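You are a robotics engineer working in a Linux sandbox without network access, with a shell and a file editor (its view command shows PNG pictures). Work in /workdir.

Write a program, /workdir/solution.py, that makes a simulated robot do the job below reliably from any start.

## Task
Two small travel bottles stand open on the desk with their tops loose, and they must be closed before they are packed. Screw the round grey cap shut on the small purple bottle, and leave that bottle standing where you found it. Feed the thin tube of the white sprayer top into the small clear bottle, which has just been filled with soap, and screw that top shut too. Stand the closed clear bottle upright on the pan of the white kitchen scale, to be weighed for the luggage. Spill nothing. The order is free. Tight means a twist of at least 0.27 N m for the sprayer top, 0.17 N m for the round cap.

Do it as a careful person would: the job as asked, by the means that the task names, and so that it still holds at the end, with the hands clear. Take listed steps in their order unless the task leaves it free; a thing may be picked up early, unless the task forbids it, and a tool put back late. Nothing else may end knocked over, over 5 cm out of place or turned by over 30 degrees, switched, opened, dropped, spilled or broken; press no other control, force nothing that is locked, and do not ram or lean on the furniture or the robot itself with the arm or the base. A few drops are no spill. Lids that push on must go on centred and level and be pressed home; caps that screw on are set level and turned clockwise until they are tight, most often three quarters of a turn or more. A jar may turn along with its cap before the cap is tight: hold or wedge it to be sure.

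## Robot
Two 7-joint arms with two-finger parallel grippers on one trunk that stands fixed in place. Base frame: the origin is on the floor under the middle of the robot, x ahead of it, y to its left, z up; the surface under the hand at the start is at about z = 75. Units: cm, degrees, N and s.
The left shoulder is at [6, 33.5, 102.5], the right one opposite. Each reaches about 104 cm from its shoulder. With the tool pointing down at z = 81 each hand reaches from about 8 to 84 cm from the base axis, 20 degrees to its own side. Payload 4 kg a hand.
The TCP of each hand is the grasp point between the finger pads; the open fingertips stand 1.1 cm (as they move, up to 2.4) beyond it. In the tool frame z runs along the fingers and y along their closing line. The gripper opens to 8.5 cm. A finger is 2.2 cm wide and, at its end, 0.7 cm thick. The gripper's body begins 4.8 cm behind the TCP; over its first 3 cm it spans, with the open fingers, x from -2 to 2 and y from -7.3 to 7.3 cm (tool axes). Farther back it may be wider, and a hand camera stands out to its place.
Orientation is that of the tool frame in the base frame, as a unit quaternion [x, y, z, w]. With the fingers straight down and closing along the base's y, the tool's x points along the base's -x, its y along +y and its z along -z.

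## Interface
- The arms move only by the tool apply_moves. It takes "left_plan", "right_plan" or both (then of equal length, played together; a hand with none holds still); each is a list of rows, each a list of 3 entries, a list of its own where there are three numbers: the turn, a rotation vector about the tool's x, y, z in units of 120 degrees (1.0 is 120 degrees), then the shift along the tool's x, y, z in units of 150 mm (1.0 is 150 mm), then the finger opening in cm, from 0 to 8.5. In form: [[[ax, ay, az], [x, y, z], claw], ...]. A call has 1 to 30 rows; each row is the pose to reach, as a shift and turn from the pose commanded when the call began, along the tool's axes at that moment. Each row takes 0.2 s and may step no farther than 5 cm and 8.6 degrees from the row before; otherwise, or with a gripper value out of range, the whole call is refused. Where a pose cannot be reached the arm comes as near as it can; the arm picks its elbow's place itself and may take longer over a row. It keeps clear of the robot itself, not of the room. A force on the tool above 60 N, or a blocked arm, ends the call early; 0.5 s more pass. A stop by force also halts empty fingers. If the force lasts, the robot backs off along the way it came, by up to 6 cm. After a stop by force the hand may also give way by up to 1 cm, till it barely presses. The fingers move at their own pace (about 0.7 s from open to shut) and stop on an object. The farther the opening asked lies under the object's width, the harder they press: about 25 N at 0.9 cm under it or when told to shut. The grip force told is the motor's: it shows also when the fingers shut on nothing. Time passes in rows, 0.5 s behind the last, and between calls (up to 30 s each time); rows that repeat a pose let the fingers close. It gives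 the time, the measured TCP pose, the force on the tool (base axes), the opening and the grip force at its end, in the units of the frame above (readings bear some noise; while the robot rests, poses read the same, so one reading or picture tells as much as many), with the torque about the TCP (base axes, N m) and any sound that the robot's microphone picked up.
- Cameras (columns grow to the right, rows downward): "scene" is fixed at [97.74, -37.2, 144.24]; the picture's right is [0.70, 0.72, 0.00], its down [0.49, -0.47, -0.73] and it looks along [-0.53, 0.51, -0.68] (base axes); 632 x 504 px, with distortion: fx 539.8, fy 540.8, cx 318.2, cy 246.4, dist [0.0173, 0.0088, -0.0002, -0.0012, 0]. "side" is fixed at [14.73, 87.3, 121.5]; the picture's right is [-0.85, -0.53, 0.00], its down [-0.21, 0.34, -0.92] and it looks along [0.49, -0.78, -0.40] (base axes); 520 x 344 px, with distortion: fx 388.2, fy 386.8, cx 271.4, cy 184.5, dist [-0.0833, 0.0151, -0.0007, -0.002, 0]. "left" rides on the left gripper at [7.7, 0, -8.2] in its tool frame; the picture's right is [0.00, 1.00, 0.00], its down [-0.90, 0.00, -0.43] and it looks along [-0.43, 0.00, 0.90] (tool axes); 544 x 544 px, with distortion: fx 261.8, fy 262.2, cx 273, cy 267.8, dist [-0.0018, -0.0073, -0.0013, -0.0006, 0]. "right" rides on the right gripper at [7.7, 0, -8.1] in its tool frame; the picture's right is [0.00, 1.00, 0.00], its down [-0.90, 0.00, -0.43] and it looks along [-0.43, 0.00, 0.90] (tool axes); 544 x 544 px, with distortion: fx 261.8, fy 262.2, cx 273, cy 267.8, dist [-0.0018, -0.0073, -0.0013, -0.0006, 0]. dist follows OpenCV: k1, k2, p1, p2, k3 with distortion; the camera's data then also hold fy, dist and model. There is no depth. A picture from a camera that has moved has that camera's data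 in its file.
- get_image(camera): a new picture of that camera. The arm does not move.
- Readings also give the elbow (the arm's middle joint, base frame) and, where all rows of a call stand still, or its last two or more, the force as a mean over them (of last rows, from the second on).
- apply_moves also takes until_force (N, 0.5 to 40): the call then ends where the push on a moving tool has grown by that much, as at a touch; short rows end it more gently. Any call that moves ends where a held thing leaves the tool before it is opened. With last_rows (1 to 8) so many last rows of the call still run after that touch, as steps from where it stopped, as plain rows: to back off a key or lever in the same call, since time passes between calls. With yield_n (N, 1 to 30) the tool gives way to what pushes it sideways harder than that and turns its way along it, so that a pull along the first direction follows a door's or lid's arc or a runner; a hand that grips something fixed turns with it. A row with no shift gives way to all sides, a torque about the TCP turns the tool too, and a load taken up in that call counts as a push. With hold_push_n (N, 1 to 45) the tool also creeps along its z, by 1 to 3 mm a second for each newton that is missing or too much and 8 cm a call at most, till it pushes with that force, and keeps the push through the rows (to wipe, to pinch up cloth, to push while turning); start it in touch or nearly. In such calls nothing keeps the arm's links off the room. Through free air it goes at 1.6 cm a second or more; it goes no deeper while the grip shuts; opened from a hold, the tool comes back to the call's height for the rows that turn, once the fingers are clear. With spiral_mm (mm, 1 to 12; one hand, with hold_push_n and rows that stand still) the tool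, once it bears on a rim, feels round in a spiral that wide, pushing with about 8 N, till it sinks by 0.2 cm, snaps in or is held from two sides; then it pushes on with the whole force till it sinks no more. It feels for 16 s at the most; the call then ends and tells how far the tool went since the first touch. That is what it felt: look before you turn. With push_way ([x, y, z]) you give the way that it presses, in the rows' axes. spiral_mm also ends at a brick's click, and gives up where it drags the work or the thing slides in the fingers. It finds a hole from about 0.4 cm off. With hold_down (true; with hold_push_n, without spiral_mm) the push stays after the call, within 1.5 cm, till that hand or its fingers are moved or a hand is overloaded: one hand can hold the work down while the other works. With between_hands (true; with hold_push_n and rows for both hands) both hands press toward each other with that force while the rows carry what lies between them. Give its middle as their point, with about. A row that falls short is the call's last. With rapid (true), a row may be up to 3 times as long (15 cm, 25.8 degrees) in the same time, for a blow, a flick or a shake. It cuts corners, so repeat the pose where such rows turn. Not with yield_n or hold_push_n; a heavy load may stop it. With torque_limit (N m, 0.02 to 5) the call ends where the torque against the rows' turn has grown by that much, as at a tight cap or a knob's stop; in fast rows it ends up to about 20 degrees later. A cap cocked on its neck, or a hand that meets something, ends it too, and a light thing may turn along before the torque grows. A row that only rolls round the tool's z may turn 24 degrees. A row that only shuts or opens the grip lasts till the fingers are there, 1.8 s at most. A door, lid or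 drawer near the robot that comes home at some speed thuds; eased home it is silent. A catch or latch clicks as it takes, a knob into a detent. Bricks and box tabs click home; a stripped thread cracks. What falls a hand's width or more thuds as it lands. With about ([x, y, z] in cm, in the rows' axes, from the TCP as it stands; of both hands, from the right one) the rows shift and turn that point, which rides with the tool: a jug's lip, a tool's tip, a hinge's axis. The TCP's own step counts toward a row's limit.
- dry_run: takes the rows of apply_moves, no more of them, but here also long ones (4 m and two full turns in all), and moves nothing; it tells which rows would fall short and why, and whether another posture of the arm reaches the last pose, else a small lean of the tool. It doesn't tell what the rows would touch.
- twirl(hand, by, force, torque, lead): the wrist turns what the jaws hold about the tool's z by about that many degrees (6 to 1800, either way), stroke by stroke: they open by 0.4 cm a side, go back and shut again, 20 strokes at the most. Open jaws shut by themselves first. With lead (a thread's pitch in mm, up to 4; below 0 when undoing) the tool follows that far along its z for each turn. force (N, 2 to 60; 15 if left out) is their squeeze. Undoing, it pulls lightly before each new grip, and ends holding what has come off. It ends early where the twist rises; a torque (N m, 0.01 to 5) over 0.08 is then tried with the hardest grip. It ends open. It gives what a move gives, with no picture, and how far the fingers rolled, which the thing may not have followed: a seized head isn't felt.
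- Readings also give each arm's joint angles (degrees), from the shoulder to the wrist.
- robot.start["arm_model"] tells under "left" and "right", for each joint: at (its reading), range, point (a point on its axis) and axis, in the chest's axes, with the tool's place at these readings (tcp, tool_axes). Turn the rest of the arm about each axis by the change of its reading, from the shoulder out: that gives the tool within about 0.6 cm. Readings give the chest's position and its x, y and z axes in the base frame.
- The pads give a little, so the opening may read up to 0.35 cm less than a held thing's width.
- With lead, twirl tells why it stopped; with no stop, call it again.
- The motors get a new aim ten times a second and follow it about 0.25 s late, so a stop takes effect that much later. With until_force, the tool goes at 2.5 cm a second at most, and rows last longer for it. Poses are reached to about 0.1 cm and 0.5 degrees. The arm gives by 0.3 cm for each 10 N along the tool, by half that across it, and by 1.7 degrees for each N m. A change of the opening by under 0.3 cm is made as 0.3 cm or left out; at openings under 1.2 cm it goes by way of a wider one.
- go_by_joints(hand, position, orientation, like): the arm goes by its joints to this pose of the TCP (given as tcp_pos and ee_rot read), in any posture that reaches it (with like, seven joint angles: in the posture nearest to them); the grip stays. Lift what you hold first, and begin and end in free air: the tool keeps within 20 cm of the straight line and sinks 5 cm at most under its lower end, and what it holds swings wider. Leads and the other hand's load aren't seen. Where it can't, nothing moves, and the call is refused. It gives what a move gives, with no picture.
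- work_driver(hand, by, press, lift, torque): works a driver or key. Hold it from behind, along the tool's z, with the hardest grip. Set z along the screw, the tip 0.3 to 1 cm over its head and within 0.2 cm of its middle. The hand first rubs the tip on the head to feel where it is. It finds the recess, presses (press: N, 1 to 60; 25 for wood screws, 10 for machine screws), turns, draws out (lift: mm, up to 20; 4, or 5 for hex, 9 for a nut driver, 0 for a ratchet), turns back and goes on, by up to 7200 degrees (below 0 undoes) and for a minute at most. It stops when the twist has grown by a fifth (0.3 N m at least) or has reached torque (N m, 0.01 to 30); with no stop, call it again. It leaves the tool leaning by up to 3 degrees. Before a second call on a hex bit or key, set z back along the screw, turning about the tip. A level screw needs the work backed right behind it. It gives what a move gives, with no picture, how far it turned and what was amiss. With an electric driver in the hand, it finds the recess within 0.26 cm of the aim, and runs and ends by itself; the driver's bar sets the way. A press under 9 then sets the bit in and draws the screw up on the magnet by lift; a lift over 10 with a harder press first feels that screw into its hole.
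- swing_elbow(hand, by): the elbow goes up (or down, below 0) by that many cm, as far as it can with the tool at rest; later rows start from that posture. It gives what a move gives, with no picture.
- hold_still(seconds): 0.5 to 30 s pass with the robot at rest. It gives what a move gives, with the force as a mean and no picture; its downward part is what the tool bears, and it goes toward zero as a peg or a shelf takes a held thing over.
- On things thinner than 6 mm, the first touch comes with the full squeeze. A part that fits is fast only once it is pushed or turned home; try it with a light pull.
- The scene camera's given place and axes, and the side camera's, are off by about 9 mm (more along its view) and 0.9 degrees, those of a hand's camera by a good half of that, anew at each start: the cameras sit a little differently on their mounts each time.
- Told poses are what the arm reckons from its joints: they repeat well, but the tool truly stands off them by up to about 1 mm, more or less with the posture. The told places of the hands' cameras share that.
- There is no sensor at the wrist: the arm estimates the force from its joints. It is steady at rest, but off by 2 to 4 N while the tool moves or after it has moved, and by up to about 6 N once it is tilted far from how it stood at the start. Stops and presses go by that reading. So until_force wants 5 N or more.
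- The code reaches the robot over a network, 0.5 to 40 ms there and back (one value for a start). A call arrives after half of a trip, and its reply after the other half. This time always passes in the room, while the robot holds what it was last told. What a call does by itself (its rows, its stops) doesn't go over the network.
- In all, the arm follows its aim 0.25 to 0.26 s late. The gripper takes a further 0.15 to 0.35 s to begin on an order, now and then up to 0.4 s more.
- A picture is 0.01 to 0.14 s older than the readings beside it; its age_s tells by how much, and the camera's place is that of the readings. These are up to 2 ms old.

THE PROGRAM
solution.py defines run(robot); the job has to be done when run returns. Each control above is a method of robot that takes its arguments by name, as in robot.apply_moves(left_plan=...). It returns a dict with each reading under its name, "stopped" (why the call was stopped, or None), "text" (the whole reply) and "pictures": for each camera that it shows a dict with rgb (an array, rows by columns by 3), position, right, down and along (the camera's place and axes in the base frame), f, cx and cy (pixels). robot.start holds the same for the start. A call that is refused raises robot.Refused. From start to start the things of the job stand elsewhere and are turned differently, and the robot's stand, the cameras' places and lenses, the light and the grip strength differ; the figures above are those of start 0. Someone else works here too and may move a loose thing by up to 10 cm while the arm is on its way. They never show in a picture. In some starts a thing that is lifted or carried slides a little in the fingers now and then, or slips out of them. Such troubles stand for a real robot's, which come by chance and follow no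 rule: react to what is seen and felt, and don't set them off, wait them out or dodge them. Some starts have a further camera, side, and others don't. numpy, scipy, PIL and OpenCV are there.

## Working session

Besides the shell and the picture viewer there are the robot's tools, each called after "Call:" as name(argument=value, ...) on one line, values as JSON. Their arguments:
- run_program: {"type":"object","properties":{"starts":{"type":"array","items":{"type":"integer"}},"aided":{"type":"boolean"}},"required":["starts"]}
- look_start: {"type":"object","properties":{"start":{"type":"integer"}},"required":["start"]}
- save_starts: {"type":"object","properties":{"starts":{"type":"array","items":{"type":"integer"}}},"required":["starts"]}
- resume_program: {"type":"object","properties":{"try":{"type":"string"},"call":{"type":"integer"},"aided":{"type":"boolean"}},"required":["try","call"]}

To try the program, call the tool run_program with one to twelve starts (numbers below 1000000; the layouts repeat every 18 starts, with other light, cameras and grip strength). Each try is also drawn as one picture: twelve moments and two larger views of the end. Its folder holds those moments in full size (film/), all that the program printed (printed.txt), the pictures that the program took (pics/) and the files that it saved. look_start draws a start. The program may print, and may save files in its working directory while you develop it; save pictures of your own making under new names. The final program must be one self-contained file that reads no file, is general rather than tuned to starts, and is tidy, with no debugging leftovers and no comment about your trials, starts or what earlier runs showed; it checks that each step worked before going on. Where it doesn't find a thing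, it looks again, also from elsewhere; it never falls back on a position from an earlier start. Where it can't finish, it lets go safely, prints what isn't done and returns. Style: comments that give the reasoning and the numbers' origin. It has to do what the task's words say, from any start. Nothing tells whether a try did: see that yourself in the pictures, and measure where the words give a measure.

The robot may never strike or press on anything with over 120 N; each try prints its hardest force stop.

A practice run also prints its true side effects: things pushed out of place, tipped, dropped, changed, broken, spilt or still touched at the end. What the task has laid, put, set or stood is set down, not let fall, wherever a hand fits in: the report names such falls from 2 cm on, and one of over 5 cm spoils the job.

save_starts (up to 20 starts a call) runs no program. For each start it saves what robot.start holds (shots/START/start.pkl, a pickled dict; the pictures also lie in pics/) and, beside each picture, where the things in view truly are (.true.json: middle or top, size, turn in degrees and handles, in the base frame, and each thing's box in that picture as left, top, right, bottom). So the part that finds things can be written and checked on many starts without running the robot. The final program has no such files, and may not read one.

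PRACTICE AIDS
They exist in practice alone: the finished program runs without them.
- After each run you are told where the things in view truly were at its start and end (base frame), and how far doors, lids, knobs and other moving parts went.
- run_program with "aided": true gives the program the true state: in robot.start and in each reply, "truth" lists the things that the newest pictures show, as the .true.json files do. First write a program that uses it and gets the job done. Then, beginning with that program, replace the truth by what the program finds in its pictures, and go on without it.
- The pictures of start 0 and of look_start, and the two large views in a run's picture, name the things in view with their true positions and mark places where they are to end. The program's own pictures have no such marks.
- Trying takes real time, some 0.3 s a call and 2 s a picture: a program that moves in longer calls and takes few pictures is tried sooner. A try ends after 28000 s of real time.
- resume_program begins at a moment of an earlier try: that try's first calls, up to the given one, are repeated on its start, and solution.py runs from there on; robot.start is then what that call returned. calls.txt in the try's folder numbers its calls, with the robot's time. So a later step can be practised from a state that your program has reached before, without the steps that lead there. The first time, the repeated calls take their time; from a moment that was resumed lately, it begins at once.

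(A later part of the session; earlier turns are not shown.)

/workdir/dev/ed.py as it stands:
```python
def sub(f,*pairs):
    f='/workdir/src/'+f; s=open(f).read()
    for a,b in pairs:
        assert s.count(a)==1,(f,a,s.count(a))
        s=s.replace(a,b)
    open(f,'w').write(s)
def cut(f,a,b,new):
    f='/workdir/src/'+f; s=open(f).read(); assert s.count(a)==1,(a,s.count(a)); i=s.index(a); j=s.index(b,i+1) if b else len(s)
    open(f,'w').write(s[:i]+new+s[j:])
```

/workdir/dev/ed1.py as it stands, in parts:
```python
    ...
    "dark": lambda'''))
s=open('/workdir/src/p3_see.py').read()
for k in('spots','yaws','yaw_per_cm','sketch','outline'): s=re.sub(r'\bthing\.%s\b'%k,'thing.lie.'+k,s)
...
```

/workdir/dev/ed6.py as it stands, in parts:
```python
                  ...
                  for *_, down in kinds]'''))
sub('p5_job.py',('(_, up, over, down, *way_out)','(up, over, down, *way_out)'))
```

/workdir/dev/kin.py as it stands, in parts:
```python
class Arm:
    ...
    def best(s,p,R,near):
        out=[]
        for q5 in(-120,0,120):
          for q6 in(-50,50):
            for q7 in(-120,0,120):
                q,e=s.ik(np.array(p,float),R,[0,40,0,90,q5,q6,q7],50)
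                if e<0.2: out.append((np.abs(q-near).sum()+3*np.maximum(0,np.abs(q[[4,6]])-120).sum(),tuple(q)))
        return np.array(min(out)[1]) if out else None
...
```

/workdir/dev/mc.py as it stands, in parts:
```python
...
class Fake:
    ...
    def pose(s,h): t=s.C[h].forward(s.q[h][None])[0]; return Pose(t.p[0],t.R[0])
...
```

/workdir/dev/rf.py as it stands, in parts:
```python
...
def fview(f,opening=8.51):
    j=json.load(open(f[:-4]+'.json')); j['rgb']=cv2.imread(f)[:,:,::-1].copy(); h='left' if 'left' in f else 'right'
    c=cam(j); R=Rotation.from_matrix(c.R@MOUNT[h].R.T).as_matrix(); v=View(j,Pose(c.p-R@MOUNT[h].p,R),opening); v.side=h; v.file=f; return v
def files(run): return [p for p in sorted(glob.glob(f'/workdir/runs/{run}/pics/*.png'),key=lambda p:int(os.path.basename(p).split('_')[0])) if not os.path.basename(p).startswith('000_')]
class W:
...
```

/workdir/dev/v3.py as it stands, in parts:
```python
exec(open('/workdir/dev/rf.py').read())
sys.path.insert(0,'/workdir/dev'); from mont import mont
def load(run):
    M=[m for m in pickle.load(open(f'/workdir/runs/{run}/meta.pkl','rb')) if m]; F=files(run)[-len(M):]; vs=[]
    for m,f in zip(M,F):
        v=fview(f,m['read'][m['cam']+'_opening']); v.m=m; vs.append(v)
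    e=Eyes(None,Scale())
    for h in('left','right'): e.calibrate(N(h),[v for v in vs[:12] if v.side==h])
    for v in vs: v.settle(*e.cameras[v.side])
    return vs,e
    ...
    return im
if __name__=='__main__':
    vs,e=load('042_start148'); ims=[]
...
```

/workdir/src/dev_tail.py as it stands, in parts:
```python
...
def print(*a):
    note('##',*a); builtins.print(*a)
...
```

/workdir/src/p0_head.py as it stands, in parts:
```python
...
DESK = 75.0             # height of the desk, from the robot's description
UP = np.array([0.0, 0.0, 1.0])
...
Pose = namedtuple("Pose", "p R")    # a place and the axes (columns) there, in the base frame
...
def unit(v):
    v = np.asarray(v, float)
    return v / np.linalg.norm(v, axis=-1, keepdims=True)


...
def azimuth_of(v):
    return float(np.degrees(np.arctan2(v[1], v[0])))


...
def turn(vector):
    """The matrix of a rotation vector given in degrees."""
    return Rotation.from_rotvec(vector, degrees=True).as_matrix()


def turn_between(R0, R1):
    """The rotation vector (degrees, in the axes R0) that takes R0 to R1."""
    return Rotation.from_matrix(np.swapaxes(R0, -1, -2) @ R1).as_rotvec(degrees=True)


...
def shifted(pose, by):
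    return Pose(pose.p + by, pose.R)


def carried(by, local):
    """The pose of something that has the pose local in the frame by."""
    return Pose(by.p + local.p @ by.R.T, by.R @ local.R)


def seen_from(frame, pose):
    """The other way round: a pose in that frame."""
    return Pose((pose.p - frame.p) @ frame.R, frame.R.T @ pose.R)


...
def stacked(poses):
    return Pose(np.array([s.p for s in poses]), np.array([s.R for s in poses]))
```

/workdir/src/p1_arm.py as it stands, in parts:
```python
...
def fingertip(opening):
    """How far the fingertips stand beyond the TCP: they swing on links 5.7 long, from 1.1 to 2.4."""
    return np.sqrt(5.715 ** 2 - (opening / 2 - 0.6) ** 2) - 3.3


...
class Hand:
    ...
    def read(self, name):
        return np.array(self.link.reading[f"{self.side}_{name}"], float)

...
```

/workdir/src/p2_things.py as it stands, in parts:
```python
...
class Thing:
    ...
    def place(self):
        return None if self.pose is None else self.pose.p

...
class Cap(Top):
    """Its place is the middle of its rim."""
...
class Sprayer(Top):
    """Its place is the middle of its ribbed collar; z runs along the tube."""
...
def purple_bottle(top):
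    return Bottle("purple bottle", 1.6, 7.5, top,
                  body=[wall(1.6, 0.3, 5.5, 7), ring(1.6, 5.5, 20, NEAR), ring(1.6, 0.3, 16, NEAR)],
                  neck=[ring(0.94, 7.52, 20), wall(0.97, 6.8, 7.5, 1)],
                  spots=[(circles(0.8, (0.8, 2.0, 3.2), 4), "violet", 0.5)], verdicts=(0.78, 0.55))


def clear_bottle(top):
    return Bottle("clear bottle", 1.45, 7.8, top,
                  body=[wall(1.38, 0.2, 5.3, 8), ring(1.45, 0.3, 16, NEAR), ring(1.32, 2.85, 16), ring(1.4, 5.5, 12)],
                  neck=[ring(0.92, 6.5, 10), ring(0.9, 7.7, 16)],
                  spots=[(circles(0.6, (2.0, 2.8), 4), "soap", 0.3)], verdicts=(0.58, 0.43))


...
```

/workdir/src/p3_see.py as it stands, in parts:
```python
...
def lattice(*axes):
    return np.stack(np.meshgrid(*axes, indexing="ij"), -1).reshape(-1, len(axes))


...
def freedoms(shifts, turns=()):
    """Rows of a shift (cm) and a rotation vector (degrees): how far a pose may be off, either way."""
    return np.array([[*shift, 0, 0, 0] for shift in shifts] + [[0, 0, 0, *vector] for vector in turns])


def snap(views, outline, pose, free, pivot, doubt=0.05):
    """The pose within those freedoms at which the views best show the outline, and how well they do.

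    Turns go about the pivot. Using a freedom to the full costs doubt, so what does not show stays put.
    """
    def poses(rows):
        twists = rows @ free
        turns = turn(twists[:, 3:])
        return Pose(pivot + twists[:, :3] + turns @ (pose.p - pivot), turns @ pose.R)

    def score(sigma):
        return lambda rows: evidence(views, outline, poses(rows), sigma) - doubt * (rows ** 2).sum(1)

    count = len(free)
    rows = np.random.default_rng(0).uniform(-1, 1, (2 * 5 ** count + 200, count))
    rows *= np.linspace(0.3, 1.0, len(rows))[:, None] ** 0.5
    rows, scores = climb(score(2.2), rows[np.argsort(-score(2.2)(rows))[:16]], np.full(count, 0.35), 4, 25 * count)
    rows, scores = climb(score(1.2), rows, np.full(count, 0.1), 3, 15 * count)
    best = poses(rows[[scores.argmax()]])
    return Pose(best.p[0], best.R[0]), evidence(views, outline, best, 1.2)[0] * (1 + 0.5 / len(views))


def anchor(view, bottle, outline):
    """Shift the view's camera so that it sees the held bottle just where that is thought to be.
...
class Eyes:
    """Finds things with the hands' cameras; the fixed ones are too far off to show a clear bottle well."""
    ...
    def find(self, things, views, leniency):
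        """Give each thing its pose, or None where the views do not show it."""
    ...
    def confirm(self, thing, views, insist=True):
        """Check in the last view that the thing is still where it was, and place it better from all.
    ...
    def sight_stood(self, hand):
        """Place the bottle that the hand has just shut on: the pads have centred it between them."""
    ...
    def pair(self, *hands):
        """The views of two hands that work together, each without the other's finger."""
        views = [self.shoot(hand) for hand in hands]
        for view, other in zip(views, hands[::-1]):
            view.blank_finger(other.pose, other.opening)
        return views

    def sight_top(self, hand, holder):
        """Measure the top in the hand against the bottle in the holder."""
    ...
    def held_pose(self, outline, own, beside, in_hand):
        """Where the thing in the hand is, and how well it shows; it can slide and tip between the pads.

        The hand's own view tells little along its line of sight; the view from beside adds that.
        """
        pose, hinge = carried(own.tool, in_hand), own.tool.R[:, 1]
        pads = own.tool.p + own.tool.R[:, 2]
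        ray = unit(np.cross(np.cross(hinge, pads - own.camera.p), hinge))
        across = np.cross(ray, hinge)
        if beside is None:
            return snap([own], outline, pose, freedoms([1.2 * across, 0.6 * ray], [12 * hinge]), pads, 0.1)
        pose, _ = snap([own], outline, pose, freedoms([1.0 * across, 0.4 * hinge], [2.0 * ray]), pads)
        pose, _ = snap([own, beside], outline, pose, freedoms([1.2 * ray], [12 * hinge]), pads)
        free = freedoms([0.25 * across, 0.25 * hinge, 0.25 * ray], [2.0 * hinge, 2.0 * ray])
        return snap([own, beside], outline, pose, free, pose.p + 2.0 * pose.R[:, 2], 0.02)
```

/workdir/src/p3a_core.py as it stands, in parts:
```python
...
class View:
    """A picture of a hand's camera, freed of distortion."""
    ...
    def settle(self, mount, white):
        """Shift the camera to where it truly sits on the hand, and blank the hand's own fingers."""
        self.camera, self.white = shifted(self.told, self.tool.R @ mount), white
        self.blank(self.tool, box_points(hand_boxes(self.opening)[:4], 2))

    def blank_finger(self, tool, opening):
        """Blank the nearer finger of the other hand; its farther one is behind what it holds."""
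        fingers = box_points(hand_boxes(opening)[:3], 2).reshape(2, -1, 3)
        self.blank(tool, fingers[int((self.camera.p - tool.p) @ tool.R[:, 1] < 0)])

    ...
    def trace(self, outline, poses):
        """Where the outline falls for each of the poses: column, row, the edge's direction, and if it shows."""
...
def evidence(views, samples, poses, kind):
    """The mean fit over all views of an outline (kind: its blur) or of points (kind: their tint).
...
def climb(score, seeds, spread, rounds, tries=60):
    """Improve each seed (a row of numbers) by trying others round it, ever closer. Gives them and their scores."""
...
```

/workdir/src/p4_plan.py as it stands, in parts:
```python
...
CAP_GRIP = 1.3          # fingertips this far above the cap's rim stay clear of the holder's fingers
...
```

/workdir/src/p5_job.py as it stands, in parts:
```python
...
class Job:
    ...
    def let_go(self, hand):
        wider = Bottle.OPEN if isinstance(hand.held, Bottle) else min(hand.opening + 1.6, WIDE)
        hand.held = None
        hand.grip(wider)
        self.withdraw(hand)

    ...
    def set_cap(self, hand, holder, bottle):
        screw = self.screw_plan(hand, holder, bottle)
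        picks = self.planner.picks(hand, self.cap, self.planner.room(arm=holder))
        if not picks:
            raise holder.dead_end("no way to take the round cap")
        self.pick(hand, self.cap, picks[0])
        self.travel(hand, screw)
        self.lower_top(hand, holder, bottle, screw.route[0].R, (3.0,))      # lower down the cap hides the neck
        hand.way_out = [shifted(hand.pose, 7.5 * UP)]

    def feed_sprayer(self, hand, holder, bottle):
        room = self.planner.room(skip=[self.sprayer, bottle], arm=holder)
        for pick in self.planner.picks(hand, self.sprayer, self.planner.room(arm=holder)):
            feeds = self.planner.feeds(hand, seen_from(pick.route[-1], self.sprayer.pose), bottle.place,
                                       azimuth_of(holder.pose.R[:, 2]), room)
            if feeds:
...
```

View /workdir/dev/o1.png

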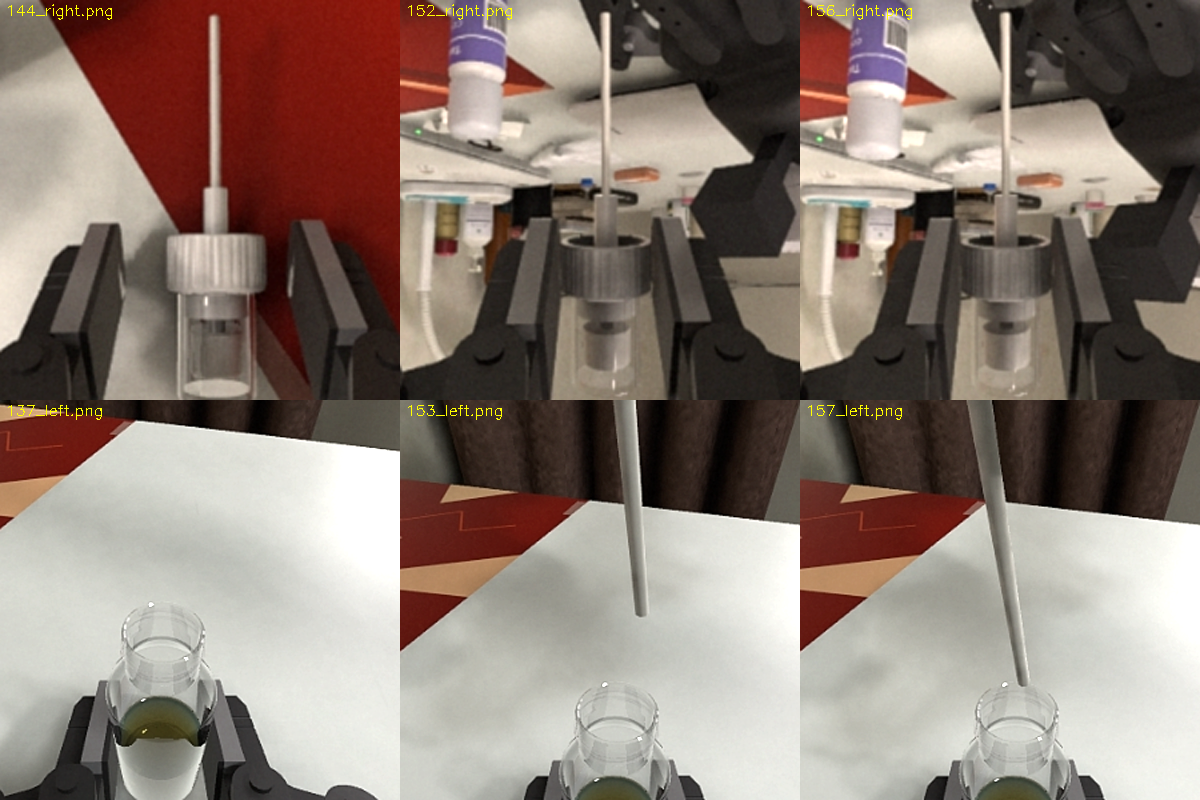

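```bash
cd /workdir; cat > dev/t7.py <<'E'
exec(open('/workdir/dev/rf.py').read())
sys.path.insert(0,'/workdir/dev'); from mont import mont
run='048_start606061'; w=W(run); e=w.eyes
_n=note
def note(*a): pass
def err2(*a): return ''
def V(n,o):
    v=fview(glob.glob(f'/workdir/runs/{run}/pics/{n:03d}_*.png')[0],o); v.settle(*e.cameras[v.side]); return v
e.find(w.things,w.views,1.0)
print({h:c[0].round(2) for h,c in e.cameras.items()})
class H:
    pass
def setup(bv,sv,sprayer_row=None):
    L=H(); L.side='left'; R=H(); R.side='right'
    v=V(bv[2],6.6); w.clear.pose=Pose(np.append((v.tool.p+v.tool.R[:,2])[:2],DESK),np.eye(3))
    e.confirm(w.clear,[V(n,6.6) for n in bv[:3]],False)
    v=V(bv[3],2.8); L.pose=v.tool; L.held=w.clear; L.opening=2.8; e.shoot=lambda h:v; e.sight_stood(L)
    vs=[V(n,4.2) for n in sv]; e.confirm(w.sprayer,vs,False)
    p,Rm=seen_from(vs[-1].tool,w.sprayer.pose); Rm=turn(np.degrees(np.cross(Rm[:,2],unit(Rm[:,2]*[1,0,1]))))@Rm
    R.held=w.sprayer; R.in_hand=Pose(p*[1,0,1],Rm); R.opening=2.35
    return L,R
def tilt(ih): return np.degrees(np.arctan2(ih.R[0,2],ih.R[2,2]))
def draw(v,pose,pts=None):
    im=v.rgb[:,:,::-1].copy(); im=cv2.resize(im,None,fx=2,fy=2,interpolation=cv2.INTER_CUBIC)
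    for o,p,col in((Sprayer.in_air,pose,(0,0,255)),(w.clear.outline,w.clear.pose,(0,255,0))):
        a,b,_,_,sh=v.trace(o,stacked([p]))
        for x,y,z in zip(a[0],b[0],sh[0]):
            if z: cv2.circle(im,(int(2*x+.5),int(2*y+.5)),1,col,-1)
    return im
if __name__=='__main__':
    L,R=setup((131,133,135,137),(140,142,144)); print('bottle',w.clear.place.round(2),'prior',R.in_hand.p.round(2),'%.1f'%tilt(R.in_hand)); ims=[]
    _s=snap
    def snap(views,outline,pose,free,pivot,doubt=0.05):
        r=_s(views,outline,pose,free,pivot,doubt); print('   snap',len(views),(r[0].p-pose.p).round(2),turn_between(pose.R,r[0].R).round(1),'%.2f'%r[1]); return r
    for a,b in((152,153),(156,157)):
        vs={'right':V(a,2.35),'left':V(b,2.8)}; e.shoot=lambda h:vs[h.side]; R.pose=vs['right'].tool; L.pose=vs['left'].tool
        e.sight_top(R,L); print(a,R.in_hand.p.round(2),'%.1f'%tilt(R.in_hand)); P=carried(R.pose,R.in_hand)
        ims+=[draw(vs['right'],P)[100:800,394:694],draw(vs['left'],P)[0:700,394:694]]
    cv2.imwrite('/workdir/dev/o1.png',np.hstack(ims))
E
python dev/t7.py
```

```text
{'left': array([-0.15, -0.44,  0.77]), 'right': array([-0.37, -0.19,  0.26])}
bottle [ 5.639e+01 -2.000e-02  7.500e+01] prior [-0.23  0.    1.84] 52.0
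   snap 1 [-0.07 -0.26 -0.32] [0. 0. 0.] 0.38
   snap 1 [ 0.02  0.01 -0.  ] [0. 0. 0.] 0.48
   snap 1 [ 0.03 -0.01  0.35] [ 0.1 -0.   0. ] 0.56
   snap 2 [0.03 0.07 0.02] [ 0.   1.3 -0. ] 0.50
   snap 2 [ 0.03 -0.   -0.05] [ 0.4 -0.   0. ] 0.52
152 [-0.53 -0.05  1.7 ] 50.8
   snap 1 [-0.17 -0.11 -0.23] [0. 0. 0.] 0.41
   snap 1 [ 0.03  0.01 -0.  ] [0. 0. 0.] 0.48
   snap 1 [ 0.15 -0.07 -0.18] [ 0.1 -0.   0. ] 0.64
   snap 2 [ 0.06  0.12 -0.01] [-0.  -0.7  0. ] 0.55
   snap 2 [-0.02  0.   -0.04] [-0.2 -0.  -0. ] 0.56
156 [-0.43 -0.2   1.94] 51.5
```

View /workdir/dev/o1.png

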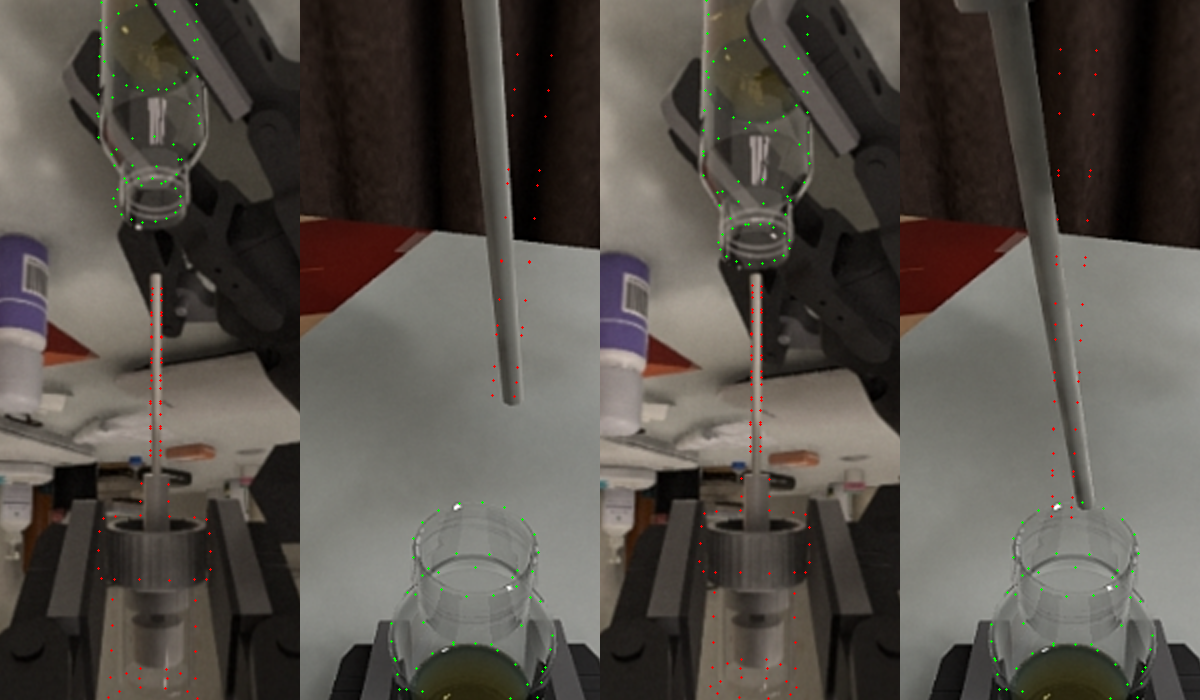

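```bash
cd /workdir; cat > dev/t8.py <<'E'
exec(open('/workdir/dev/t7.py').read().split("if __name__")[0])
L,R=setup((131,133,135,137),(140,142,144)); ims=[]
for a,b in((152,153),(156,157)):
    vs={'right':V(a,2.35),'left':V(b,2.8)}; e.shoot=lambda h:vs[h.side]; R.pose=vs['right'].tool; L.pose=vs['left'].tool
    own,beside=e.pair(R,L)
    for v in(own,beside): anchor(v,w.clear,w.clear.outline)
    print('az',azimuth_of(L.pose.R[:,2]),azimuth_of(R.pose.R[:,2]),'hinge',R.pose.R[:,1].round(2),'cam',beside.camera.p.round(1))
    pose,hinge=carried(own.tool,R.in_hand),own.tool.R[:,1]; pads=own.tool.p+own.tool.R[:,2]
    ray=unit(np.cross(np.cross(hinge,pads-own.camera.p),hinge)); across=np.cross(ray,hinge)
    def P(rows):
        T=turn(rows[:,3:4]*hinge); return Pose(pads+rows[:,:3]@np.array([across,ray,hinge])+T@(pose.p-pads),T@pose.R)
    rows=lattice(np.linspace(-1,1,11),np.linspace(-1.5,1.5,25),np.linspace(-.3,.3,7),np.linspace(-25,25,41))
    s=evidence([own,beside],Sprayer.in_air,P(rows),2.2)
    for t in range(-24,25,4):
        m=np.flatnonzero(abs(rows[:,3]-t)<=2); seeds=rows[m[np.argsort(-s[m])[:6]]]
        r,sc=climb(lambda r:evidence([own,beside],Sprayer.in_air,P(r),1.2),seeds,np.array([.12,.08,.06,.7]),5); k=sc.argmax(); Q=P(r[[k]])
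        print(t,r[k].round(2),'%.3f'%sc[k],'own %.2f beside %.2f'%tuple(evidence([v],Sprayer.in_air,Q,1.2)[0] for v in(own,beside)))
        if t==-24 or sc[k]>best[0]: best=(sc[k],Pose(Q.p[0],Q.R[0]))
    ims+=[draw(own,best[1])[100:800,394:694],draw(beside,best[1])[0:700,394:694]]
cv2.imwrite('/workdir/dev/o1.png',np.hstack(ims))
E
python dev/t8.py
```

```text
{'left': array([-0.15, -0.44,  0.77]), 'right': array([-0.37, -0.19,  0.26])}
az -70.03573803350643 64.86960060669409 hinge [-0.91  0.42 -0.  ] cam [55.   4.8 88.3]
-24 [-5.100e-01 -1.300e+00  1.000e-02 -2.174e+01] 0.416 own 0.45 beside 0.12
-20 [-4.900e-01 -1.370e+00  1.000e-02 -1.836e+01] 0.425 own 0.44 beside 0.14
-16 [ -0.42  -1.2    0.02 -16.47] 0.408 own 0.41 beside 0.15
-12 [-5.600e-01 -7.500e-01 -1.000e-02 -1.379e+01] 0.387 own 0.40 beside 0.13
-8 [-0.04 -0.31 -0.02 -6.32] 0.405 own 0.38 beside 0.20
-4 [ 0.33  0.03 -0.02 -1.66] 0.402 own 0.36 beside 0.21
0 [ 0.28  0.32 -0.02  2.46] 0.407 own 0.36 beside 0.22
4 [ 0.28  0.67 -0.01  5.29] 0.428 own 0.39 beside 0.21
8 [ 5.300e-01  1.430e+00 -1.000e-02  1.107e+01] 0.476 own 0.38 beside 0.33
12 [-0.05  1.54 -0.02 13.33] 0.522 own 0.35 beside 0.48
16 [-0.79  1.47  0.03 14.14] 0.479 own 0.35 beside 0.41
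20 [-0.39  1.55  0.02 18.11] 0.328 own 0.33 beside 0.13
24 [ 9.300e-01  1.010e+00 -1.000e-02  2.577e+01] 0.279 own 0.29 beside 0.07
az -70.03669230490173 64.08433475012599 hinge [-0.9   0.43 -0.01] cam [55.   4.7 88.3]
-24 [ -0.55  -1.18  -0.15 -22.07] 0.421 own 0.49 beside 0.10
-20 [ -0.53  -1.37  -0.16 -19.44] 0.406 own 0.46 beside 0.11
-16 [ -0.47  -1.44  -0.16 -16.35] 0.405 own 0.45 beside 0.13
-12 [ 0.16 -1.03 -0.18 -9.12] 0.374 own 0.40 beside 0.14
-8 [ 0.12 -0.39 -0.16 -5.39] 0.402 own 0.40 beside 0.19
-4 [-0.    0.14 -0.18 -2.81] 0.420 own 0.41 beside 0.20
0 [ 0.06  0.43 -0.15  2.03] 0.445 own 0.42 beside 0.24
4 [ 0.18  0.64 -0.18  5.93] 0.491 own 0.45 beside 0.28
8 [ 0.47  1.34 -0.15 10.7 ] 0.527 own 0.43 beside 0.38
12 [ 0.08  1.39 -0.14 13.19] 0.673 own 0.42 beside 0.66
16 [ 0.07  1.41 -0.15 13.55] 0.649 own 0.42 beside 0.62
20 [ 0.06  1.59 -0.15 17.78] 0.448 own 0.42 beside 0.25
24 [ 0.3   1.58 -0.18 21.57] 0.330 own 0.41 beside 0.05
```

View /workdir/dev/o1.png

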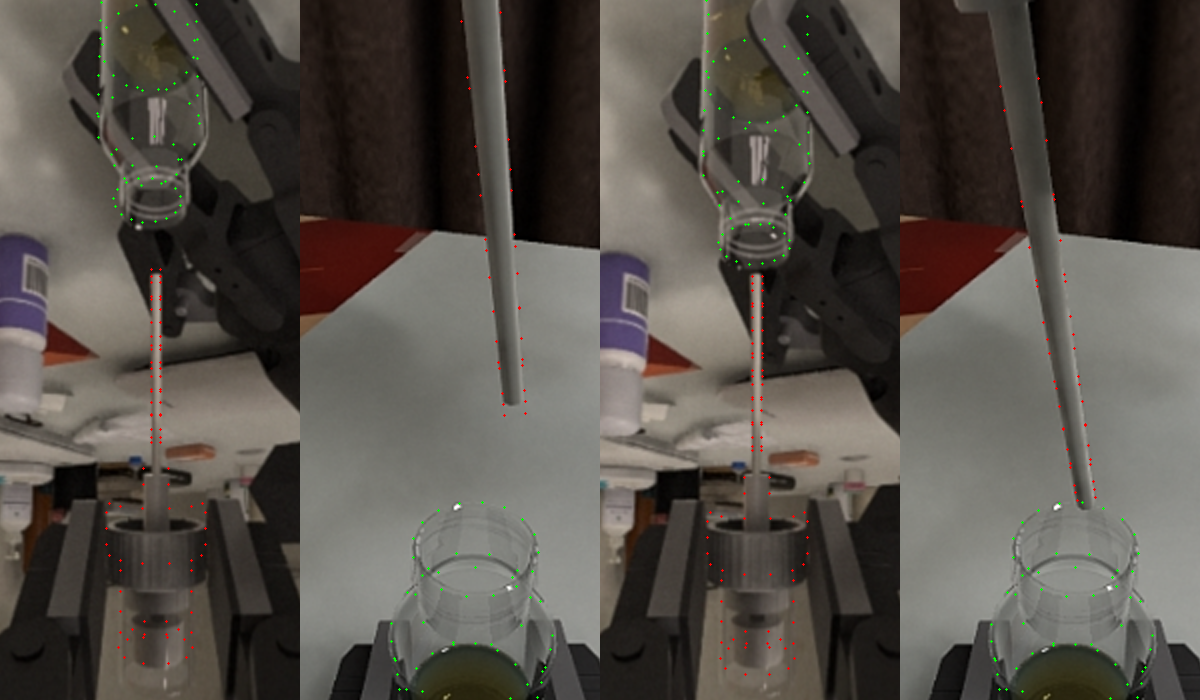

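```bash
cd /workdir; python - <<'E'
import glob,pickle,collections
c=collections.Counter(); keys=set()
for f in sorted(glob.glob('runs/*/meta.pkl')):
    try: M=[m for m in pickle.load(open(f,'rb')) if m]
    except Exception as ex: continue
    n=sum('sight_top' in m['tag'] for m in M)
    if n and M[-1]['truth'] and 'state' in M[-1]: c[f.split('/')[1][:3]]+=1; keys|={m['tag'] for m in M if 'sight_top' in m['tag']}
print(c,keys)
E
cat dev/mont.py | head -12; nproc
```

```text
Counter({'029': 8, '033': 8, '023': 6, '032': 6, '028': 5, '038': 4, '040': 2, '031': 1, '041': 1, '042': 1, '043': 1}) {'pair sight_top'}
import sys,cv2,numpy as np
def mont(ims,out,cols=3,size=None):
    ims=[cv2.imread(i) if isinstance(i,str) else i for i in ims]
    H=max(i.shape[0] for i in ims); W=max(i.shape[1] for i in ims)
    rows=(len(ims)+cols-1)//cols
    M=np.zeros((H*rows,W*cols,3),np.uint8)
    for k,i in enumerate(ims):
        r,c=divmod(k,cols); M[r*H:r*H+i.shape[0],c*W:c*W+i.shape[1]]=i
    if size: M=cv2.resize(M,None,fx=size,fy=size,interpolation=cv2.INTER_CUBIC if size>1 else cv2.INTER_AREA)
    cv2.imwrite(out,M)
if __name__=='__main__':
    mont(sys.argv[3:],sys.argv[1],int(sys.argv[2]))
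2
```

```bash
cd /workdir; cat > dev/t9.py <<'E'
# cache the first sight_top pair of each top of aided runs: anchored views, prior, truth
exec(open('/workdir/dev/v3.py').read().split("if __name__")[0])
def note(*a): pass
import zlib
class H: pass
out=[]
for f in sorted(glob.glob('/workdir/runs/0[23]*/meta.pkl')):
    run=f.split('/')[-2]
    if run[:3] not in('029','033','023','032','028','038'): continue
    M=[m for m in pickle.load(open(f,'rb')) if m]
    if not M or not M[-1]['truth'] or len(files(run))<len(M): continue
    try: vs,e=load(run)
    except Exception as ex: print(run,ex); continue
    S=[v for v in vs if 'sight_top' in v.m['tag']]
    for own,bes in zip(S[::2],S[1::2]):
        st=own.m['state']; name,ih=st['held'][own.side]; top=Cap() if name=='round cap' else Sprayer()
        b=purple_bottle(top) if name=='round cap' else clear_bottle(top); b.pose=Pose(*st['poses'][b.name])
        own.blank_finger(bes.tool,bes.opening); bes.blank_finger(own.tool,own.opening)
        for v in(own,bes): anchor(v,b,b.outline); v.fields={}
        T=dict(own.m['truth']); T.update(bes.m['truth'])
        if name=='round cap': p=np.array(T[name]['centre'])-[0,0,1.55]; a=UP; q=np.array(T['cooling lotion bottle']['centre'])-[0,0,3.75]
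        else: a=unit(T['sprayer button']['axis']); p=np.array(T['clear sprayer hood']['centre'])+1.9*a; q=np.array(T['travel spray bottle']['centre'])-[0,0,3.9]
        d=lambda v:{k:(tuple(x) if isinstance(x,Pose) else x) for k,x in vars(v).items() if k!='m'}
        out.append((run,name,d(own),d(bes),ih,p-q+b.place,a))
pickle.dump(out,open('/workdir/dev/tops.pkl','wb')); print(len(out),sum(o[1]=='round cap' for o in out))
E
time python dev/t9.py
cat > dev/t10.py <<'E'
exec(open('/workdir/dev/rf.py').read())
import multiprocessing as mp
if len(sys.argv)>1: exec(open(sys.argv[1]).read())
D=pickle.load(open('/workdir/dev/tops.pkl','rb'))
def mk(d):
    v=View.__new__(View); vars(v).update({k:(Pose(*x) if k in('told','camera','tool') else x) for k,x in d.items()}); v.fields={}; return v
def one(i):
    run,name,own,bes,ih,p,a=D[i]; own,bes=mk(own),mk(bes); top=Cap if name=='round cap' else Sprayer; g=np.random.default_rng(i); r=[]
    for size in(0,.5,1):
        ang=g.uniform(0,2*np.pi); T=turn([0,size*g.choice([-1,1])*g.uniform(8,16),0]); pads=np.array([0,0,1.])
        prior=Pose(pads+T@(ih[0]-pads)+size*1.3*np.array([np.cos(ang),0,np.sin(ang)]),T@ih[1]); t0=time.process_time()
        pose,fit=Eyes.held_pose(None,top.in_air,own,bes,prior); t0=time.process_time()-t0
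        e=pose.p-p; tip=e+(6.65 if top is Sprayer else 0)*(pose.R[:,2]-a); ang=np.degrees(np.arccos(min(1,pose.R[:,2]@a)))
        r.append([np.linalg.norm(e[:2]),np.linalg.norm(tip[:2]),abs(e[2]),ang,fit,*(evidence([v],top.in_air,stacked([pose]),1.2)[0] for v in(own,bes)),t0])
    return r
with mp.Pool(2) as P: R=np.array(P.map(one,range(len(D))))
np.save('/workdir/dev/tops_res.npy',R); cap=np.array([d[1]=='round cap' for d in D]); np.set_printoptions(suppress=True,precision=2,linewidth=200)
for nm,m in(('cap',cap),('spr',~cap)):
    for k in range(3):
        x=R[m,k]; bad=(x[:,0]>.35)|(x[:,1]>.5)
        print(nm,k,'bad %d/%d'%(bad.sum(),len(x)),'med',np.median(x[:,:4],0),'max',x[:,:4].max(0),'| good min fit,own,bes',x[~bad,4:7].min(0),'bad bes',np.percentile(x[bad,6],[50,90]) if bad.any() else '','t%.1f'%x[:,7].mean())
E
time python dev/t10.py
```

```text
131 54
cap 0 bad 18/54 med [0.12 0.12 0.08 1.37] max [27.6  27.6  10.14 77.73] | good min fit,own,bes [0.18 0.1  0.07] bad bes [0.14 0.21] t0.2
cap 1 bad 19/54 med [0.2  0.2  0.08 5.56] max [27.08 27.08 11.09 72.37] | good min fit,own,bes [0.2  0.11 0.07] bad bes [0.11 0.21] t0.1
cap 2 bad 38/54 med [ 1.2   1.2   0.48 10.2 ] max [27.76 27.76 10.91 78.85] | good min fit,own,bes [0.26 0.1  0.14] bad bes [0.07 0.12] t0.1
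spr 0 bad 16/77 med [0.14 0.12 0.1  0.75] max [ 31.24  31.39  16.24 179.13] | good min fit,own,bes [0.63 0.32 0.38] bad bes [0.   0.37] t0.3
spr 1 bad 17/77 med [0.14 0.11 0.1  0.78] max [ 30.84  31.42  16.42 175.87] | good min fit,own,bes [0.57 0.32 0.24] bad bes [0.   0.34] t0.2
spr 2 bad 38/77 med [0.21 0.18 0.29 1.89] max [ 31.56  31.44  16.56 172.08] | good min fit,own,bes [0.58 0.23 0.36] bad bes [0.09 0.23] t0.2
real	1m21.123s
user	1m10.450s
sys	0m5.767s

real	0m35.442s
user	1m5.677s
sys	0m2.718s
```

```bash
cd /workdir; python - <<'E'
import pickle,numpy as np,collections
D=pickle.load(open('dev/tops.pkl','rb')); R=np.load('dev/tops_res.npy')
bad=(R[:,0,0]>.35)|(R[:,0,1]>.5)
c=collections.defaultdict(list)
for d,r,b in zip(D,R,bad):
    if b: c[d[0]].append('%s %.1f/%.1f'%(d[1][0],r[0,0],r[0,1]))
for k,v in c.items(): print(k,v)
E
ls runs/023_*/pics | head -3; for r in $(ls -d runs/023_* | head -2); do ls $r/pics/*.png | wc -l; done
```

```text
023_start33 ['r 13.9/13.9', 'c 19.4/13.7', 's 18.0/18.0']
023_start34 ['r 27.6/27.6', 's 31.2/28.7', 's 27.7/31.4']
023_start37 ['r 12.5/12.5', 'c 24.6/18.8', 's 26.6/26.0']
023_start41 ['p 15.8/20.5', 'c 0.6/0.4', 'c 0.5/0.6']
023_start42 ['r 11.7/11.7', 's 30.1/26.7', 's 21.7/25.2']
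023_start47 ['p 21.0/15.7', 'c 0.5/0.3', 'c 0.4/0.7']
028_start67 ['s 0.6/0.4']
029_start53 ['s 0.4/0.5']
032_start11 ['r 0.5/0.5', 'r 0.4/0.4', 'r 0.8/0.8', 'r 0.6/0.6', 'r 0.8/0.8', 'r 0.4/0.4', 'r 0.8/0.8', 'r 0.4/0.4']
032_start12 ['r 24.7/24.7', 'r 1.5/1.5', 'r 0.7/0.7', 'r 0.7/0.7', 'r 0.4/0.4']
032_start9 ['r 19.3/19.3']
runs/023_start33/pics:
000_left.json
000_left.png
80
93
```

```bash
cd /workdir; sed -i "s|^D=pickle.load(open('/workdir/dev/tops.pkl','rb'))|D=[d for d in pickle.load(open('/workdir/dev/tops.pkl','rb')) if d[0][:3] not in('023','032')]|" dev/t10.py
cat > dev/alt1.py <<'E'
import os
A,B,C,N1,N2,DO=[float(x) for x in os.environ['P'].split()]
def snap(views, outline, pose, free, pivot, doubt=0.05, tries=None):
    def poses(rows):
        twists = rows @ free
        turns = turn(twists[:, 3:])
        return Pose(pivot + twists[:, :3] + turns @ (pose.p - pivot), turns @ pose.R)
    def score(sigma):
        return lambda rows: evidence(views, outline, poses(rows), sigma) - doubt * (rows ** 2).sum(1)
    count = len(free)
    rows = np.random.default_rng(0).uniform(-1, 1, (tries or 2 * 5 ** count + 200, count))
    rows *= np.linspace(0.3, 1.0, len(rows))[:, None] ** 0.5
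    rows, scores = climb(score(2.2), rows[np.argsort(-score(2.2)(rows))[:32 if tries else 16]], np.full(count, 0.15 if tries else 0.35), 4, 25 * count)
    rows, scores = climb(score(1.2), rows, np.full(count, 0.06 if tries else 0.1), 3, 15 * count)
    best = poses(rows[[scores.argmax()]])
    return Pose(best.p[0], best.R[0]), evidence(views, outline, best, 1.2)[0] * (1 + 0.5 / len(views))
def held_pose(self, outline, own, beside, in_hand):
    pose, hinge = carried(own.tool, in_hand), own.tool.R[:, 1]
    pads = own.tool.p + own.tool.R[:, 2]
    ray = unit(np.cross(np.cross(hinge, pads - own.camera.p), hinge))
    across = np.cross(ray, hinge)
    first, _ = snap([own], outline, pose, freedoms([1.0 * across, 0.4 * hinge], [2.0 * ray]), pads)
    pose=shifted(first,-((first.p-pose.p)@across)*across)
    pose, _ = snap([own, beside], outline, pose, freedoms([A * ray, B*across], [C * hinge]), pads, DO, int(N1))
    free = freedoms([0.25 * across, 0.25 * hinge, 0.25 * ray], [2.0 * hinge, 2.0 * ray])
    return snap([own, beside], outline, pose, free, pose.p + 2.0 * pose.R[:, 2], 0.02)
Eyes.held_pose=held_pose
E
python dev/t10.py; for p in "2.2 2.0 24 30000 0 0.08" "2.2 2.0 24 30000 0 0.15"; do echo $p; P="$p" python dev/t10.py dev/alt1.py; done
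```

```text
cap 0 bad 0/29 med [0.09 0.09 0.06 1.22] max [0.2  0.2  0.16 2.41] | good min fit,own,bes [0.49 0.23 0.19] bad bes  t0.2
cap 1 bad 1/29 med [0.08 0.08 0.06 2.56] max [ 1.55  1.55  1.43 13.93] | good min fit,own,bes [0.43 0.2  0.13] bad bes [0.02 0.02] t0.1
cap 2 bad 17/29 med [0.73 0.73 0.32 9.62] max [ 2.39  2.39  1.78 19.69] | good min fit,own,bes [0.45 0.15 0.19] bad bes [0.03 0.13] t0.1
spr 0 bad 2/51 med [0.11 0.1  0.08 0.62] max [0.65 0.49 0.28 2.28] | good min fit,own,bes [0.63 0.32 0.38] bad bes [0.6  0.62] t0.3
spr 1 bad 2/51 med [0.11 0.1  0.09 0.57] max [0.65 0.5  0.32 2.32] | good min fit,own,bes [0.63 0.28 0.38] bad bes [0.59 0.62] t0.2
spr 2 bad 23/51 med [0.2  0.17 0.17 1.26] max [ 1.9   4.43  1.88 22.53] | good min fit,own,bes [0.56 0.22 0.41] bad bes [0.05 0.21] t0.2
2.2 2.0 24 30000 0 0.08
cap 0 bad 0/29 med [0.09 0.09 0.06 1.56] max [0.25 0.25 0.3  6.12] | good min fit,own,bes [0.49 0.21 0.23] bad bes  t0.3
cap 1 bad 0/29 med [0.1  0.1  0.05 1.7 ] max [0.26 0.26 0.3  6.64] | good min fit,own,bes [0.51 0.21 0.25] bad bes  t0.3
cap 2 bad 3/29 med [0.12 0.12 0.06 1.47] max [ 0.62  0.62  0.3  22.33] | good min fit,own,bes [0.41 0.16 0.23] bad bes [0.39 0.44] t0.3
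spr 0 bad 2/51 med [0.11 0.1  0.07 0.63] max [0.63 0.5  0.28 2.17] | good min fit,own,bes [0.63 0.32 0.37] bad bes [0.6  0.62] t0.5
spr 1 bad 2/51 med [0.11 0.1  0.08 0.62] max [0.63 0.5  0.27 2.11] | good min fit,own,bes [0.63 0.32 0.36] bad bes [0.6  0.62] t0.4
spr 2 bad 3/51 med [0.13 0.1  0.07 0.6 ] max [ 0.82  2.82  1.43 18.82] | good min fit,own,bes [0.63 0.29 0.38] bad bes [0.07 0.51] t0.4
2.2 2.0 24 30000 0 0.15
cap 0 bad 0/29 med [0.09 0.09 0.05 1.56] max [0.25 0.25 0.3  6.12] | good min fit,own,bes [0.49 0.21 0.23] bad bes  t0.3
cap 1 bad 0/29 med [0.1  0.1  0.05 1.73] max [0.26 0.26 0.3  6.64] | good min fit,own,bes [0.51 0.21 0.25] bad bes  t0.3
cap 2 bad 4/29 med [0.11 0.11 0.05 1.5 ] max [ 1.88  1.88  0.3  22.42] | good min fit,own,bes [0.52 0.16 0.22] bad bes [0.16 0.32] t0.3
spr 0 bad 2/51 med [0.11 0.1  0.07 0.62] max [0.63 0.5  0.28 2.17] | good min fit,own,bes [0.63 0.32 0.36] bad bes [0.6  0.62] t0.5
spr 1 bad 2/51 med [0.11 0.1  0.07 0.56] max [0.63 0.49 0.27 2.11] | good min fit,own,bes [0.63 0.32 0.36] bad bes [0.6  0.62] t0.4
spr 2 bad 4/51 med [0.11 0.11 0.07 0.7 ] max [ 0.89  2.81  1.42 18.56] | good min fit,own,bes [0.63 0.29 0.38] bad bes [0.11 0.49] t0.4
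```

```bash
cd /workdir; python - <<'E'
s=open('dev/alt1.py').read()
i=s.index("    first, _ =")
s=s[:i]+'''    first, _ = snap([own], outline, pose, freedoms([1.0 * across, 0.4 * hinge], [2.0 * ray]), pads)
    near, _ = snap([own, beside], outline, first, freedoms([1.2 * ray], [12 * hinge]), pads)
    pose=shifted(first,-((first.p-pose.p)@across)*across)
    far, _ = snap([own, beside], outline, pose, freedoms([A * ray, B*across], [C * hinge]), pads, DO, int(N1))
    free = freedoms([0.25 * across, 0.25 * hinge, 0.25 * ray], [2.0 * hinge, 2.0 * ray])
    near,far=[snap([own, beside], outline, pose, free, pose.p + 2.0 * pose.R[:, 2], 0.02) for pose in (near,far)]
    return far if far[1]>near[1]+N2 else near
Eyes.held_pose=held_pose
'''
open('dev/alt2.py','w').write(s)
E
for p in "2.2 2.0 24 30000 0.05 0.05" "2.2 2.0 24 60000 0.08 0.05"; do echo $p; P="$p" python dev/t10.py dev/alt2.py; done
```

```text
2.2 2.0 24 30000 0.05 0.05
cap 0 bad 0/29 med [0.09 0.09 0.06 1.22] max [0.2  0.2  0.16 4.07] | good min fit,own,bes [0.49 0.23 0.19] bad bes  t0.4
cap 1 bad 0/29 med [0.08 0.08 0.05 2.33] max [0.26 0.26 0.3  6.86] | good min fit,own,bes [0.51 0.2  0.23] bad bes  t0.4
cap 2 bad 3/29 med [0.12 0.12 0.06 1.49] max [ 0.62  0.62  0.3  22.33] | good min fit,own,bes [0.41 0.16 0.19] bad bes [0.39 0.44] t0.4
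spr 0 bad 2/51 med [0.11 0.1  0.08 0.62] max [0.65 0.49 0.28 2.28] | good min fit,own,bes [0.63 0.32 0.38] bad bes [0.6  0.62] t0.7
spr 1 bad 2/51 med [0.11 0.1  0.09 0.57] max [0.65 0.5  0.28 2.32] | good min fit,own,bes [0.63 0.32 0.38] bad bes [0.59 0.62] t0.6
spr 2 bad 2/51 med [0.11 0.1  0.07 0.6 ] max [ 0.94  2.5   1.37 14.09] | good min fit,own,bes [0.61 0.29 0.37] bad bes [0.3  0.56] t0.6
2.2 2.0 24 60000 0.08 0.05
cap 0 bad 0/29 med [0.09 0.09 0.06 1.22] max [0.2  0.2  0.16 2.41] | good min fit,own,bes [0.49 0.23 0.19] bad bes  t0.5
cap 1 bad 0/29 med [0.08 0.08 0.06 2.51] max [0.26 0.26 0.3  6.86] | good min fit,own,bes [0.5  0.2  0.18] bad bes  t0.4
cap 2 bad 4/29 med [0.12 0.12 0.07 1.49] max [ 3.1   3.1   0.54 22.9 ] | good min fit,own,bes [0.41 0.16 0.19] bad bes [0.32 0.44] t0.4
spr 0 bad 2/51 med [0.11 0.1  0.08 0.62] max [0.65 0.49 0.28 2.28] | good min fit,own,bes [0.63 0.32 0.38] bad bes [0.6  0.62] t0.8
spr 1 bad 2/51 med [0.11 0.1  0.09 0.57] max [0.65 0.5  0.32 2.32] | good min fit,own,bes [0.63 0.28 0.38] bad bes [0.59 0.62] t0.7
spr 2 bad 2/51 med [0.11 0.1  0.06 0.7 ] max [0.66 0.5  0.28 3.19] | good min fit,own,bes [0.63 0.29 0.36] bad bes [0.6  0.62] t0.7
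```

```bash
cd /workdir; python - <<'E'
import sys; sys.path.insert(0,'/workdir/dev')
from ed import *
sub('p3_see.py',
("def snap(views, outline, pose, free, pivot, doubt=0.05):","def snap(views, outline, pose, free, pivot, doubt=0.05, density=1):"),
("""Using a freedom to the full costs doubt, so what does not show stays put.
""","""Using a freedom to the full costs doubt, so what does not show stays put.
    Wide freedoms need a higher density of first tries.
"""),
("(2 * 5 ** count + 200, count))","(density * (2 * 5 ** count + 200), count))"),
("""        pose, _ = snap([own], outline, pose, freedoms([1.0 * across, 0.4 * hinge], [2.0 * ray]), pads)
        pose, _ = snap([own, beside], outline, pose, freedoms([1.2 * ray], [12 * hinge]), pads)
        free = freedoms([0.25 * across, 0.25 * hinge, 0.25 * ray], [2.0 * hinge, 2.0 * ray])
        return snap([own, beside], outline, pose, free, pose.p + 2.0 * pose.R[:, 2], 0.02)""",
"""        both = [own, beside]
        pose, _ = snap([own], outline, pose, freedoms([1.0 * across, 0.4 * hinge], [2.0 * ray]), pads)
        near, _ = snap(both, outline, pose, freedoms([1.2 * ray], [12 * hinge]), pads)
        far, _ = snap(both, outline, pose, freedoms([2.2 * ray, 2.0 * across], [24 * hinge]), pads, density=130)
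        free = freedoms([0.25 * across, 0.25 * hinge, 0.25 * ray], [2.0 * hinge, 2.0 * ray])
        near, far = (snap(both, outline, s, free, s.p + 2.0 * s.R[:, 2], 0.02) for s in (near, far))
        # A slide right to the pads' edge is rare, and so wide a search gains a little by mere chance.
        return far if far[1] > near[1] + 0.08 else near"""))
sub('p5_job.py',
("""        hand.way_out = [shifted(hand.pose, 7.5 * UP)]

    def feed_sprayer""","""        hand.way_out = [shifted(hand.pose, 7.5 * UP)]
        # The wrist turns about its own axis, so a cap that has slid or tipped off that is let go and taken anew.
        slid = hand.in_hand.p - [0, 0, CAP_GRIP + fingertip(2 * Cap.radius)]
        if np.linalg.norm(slid) > 0.5 or abs(hand.in_hand.R[0, 2]) > np.radians(5):
            self.let_go(hand)

    def feed_sprayer"""))
E
python dev/t10.py; python dev/t7.py | grep -v snap
python - <<'E'
exec(open('/workdir/dev/rf.py').read())
D=[d for d in pickle.load(open('/workdir/dev/tops.pkl','rb')) if d[0][:3] not in('023','032') and d[1]=='round cap']
x=[]
for d in D:
    T=Pose(*d[2]['tool']); x.append((d[5]-T.p)@T.R-[0,0,CAP_GRIP+fingertip(2*Cap.radius)])
print(np.sort(np.linalg.norm(x,axis=1)).round(2))
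E
```

```text
cap 0 bad 0/29 med [0.09 0.09 0.06 1.22] max [0.2  0.2  0.16 2.41] | good min fit,own,bes [0.49 0.23 0.19] bad bes  t0.5
cap 1 bad 0/29 med [0.08 0.08 0.06 2.42] max [0.27 0.27 0.3  6.86] | good min fit,own,bes [0.5  0.2  0.18] bad bes  t0.4
cap 2 bad 3/29 med [0.13 0.13 0.07 1.94] max [ 0.64  0.64  4.45 30.6 ] | good min fit,own,bes [0.41 0.16 0.19] bad bes [0.16 0.34] t0.4
spr 0 bad 2/51 med [0.11 0.1  0.08 0.62] max [0.65 0.49 0.28 2.28] | good min fit,own,bes [0.63 0.32 0.38] bad bes [0.6  0.62] t0.8
spr 1 bad 2/51 med [0.11 0.1  0.09 0.57] max [0.65 0.5  0.32 2.32] | good min fit,own,bes [0.63 0.28 0.38] bad bes [0.59 0.62] t0.7
spr 2 bad 2/51 med [0.12 0.1  0.06 0.67] max [0.66 0.49 0.92 3.2 ] | good min fit,own,bes [0.61 0.29 0.35] bad bes [0.6  0.62] t0.7
{'left': array([-0.15, -0.44,  0.77]), 'right': array([-0.37, -0.19,  0.26])}
bottle [ 5.639e+01 -2.000e-02  7.500e+01] prior [-0.23  0.    1.84] 52.0
[0.04 0.06 0.11 0.12 0.15 0.15 0.17 0.17 0.21 0.23 0.23 0.23 0.24 0.25
 0.26 0.26 0.28 0.29 0.34 0.35 0.39 0.4  0.4  0.42 0.42 0.44 0.44 0.89
 0.94]Traceback (most recent call last):
  File "/workdir/dev/t7.py", line 37, in <module>
    e.sight_top(R,L); print(a,R.in_hand.p.round(2),'%.1f'%tilt(R.in_hand)); P=carried(R.pose,R.in_hand)
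    ~~~~~~~~~~~^^^^^
  File "<string>", line 1118, in sight_top
  File "<string>", line 1138, in held_pose
TypeError: snap() got an unexpected keyword argument 'density'
```

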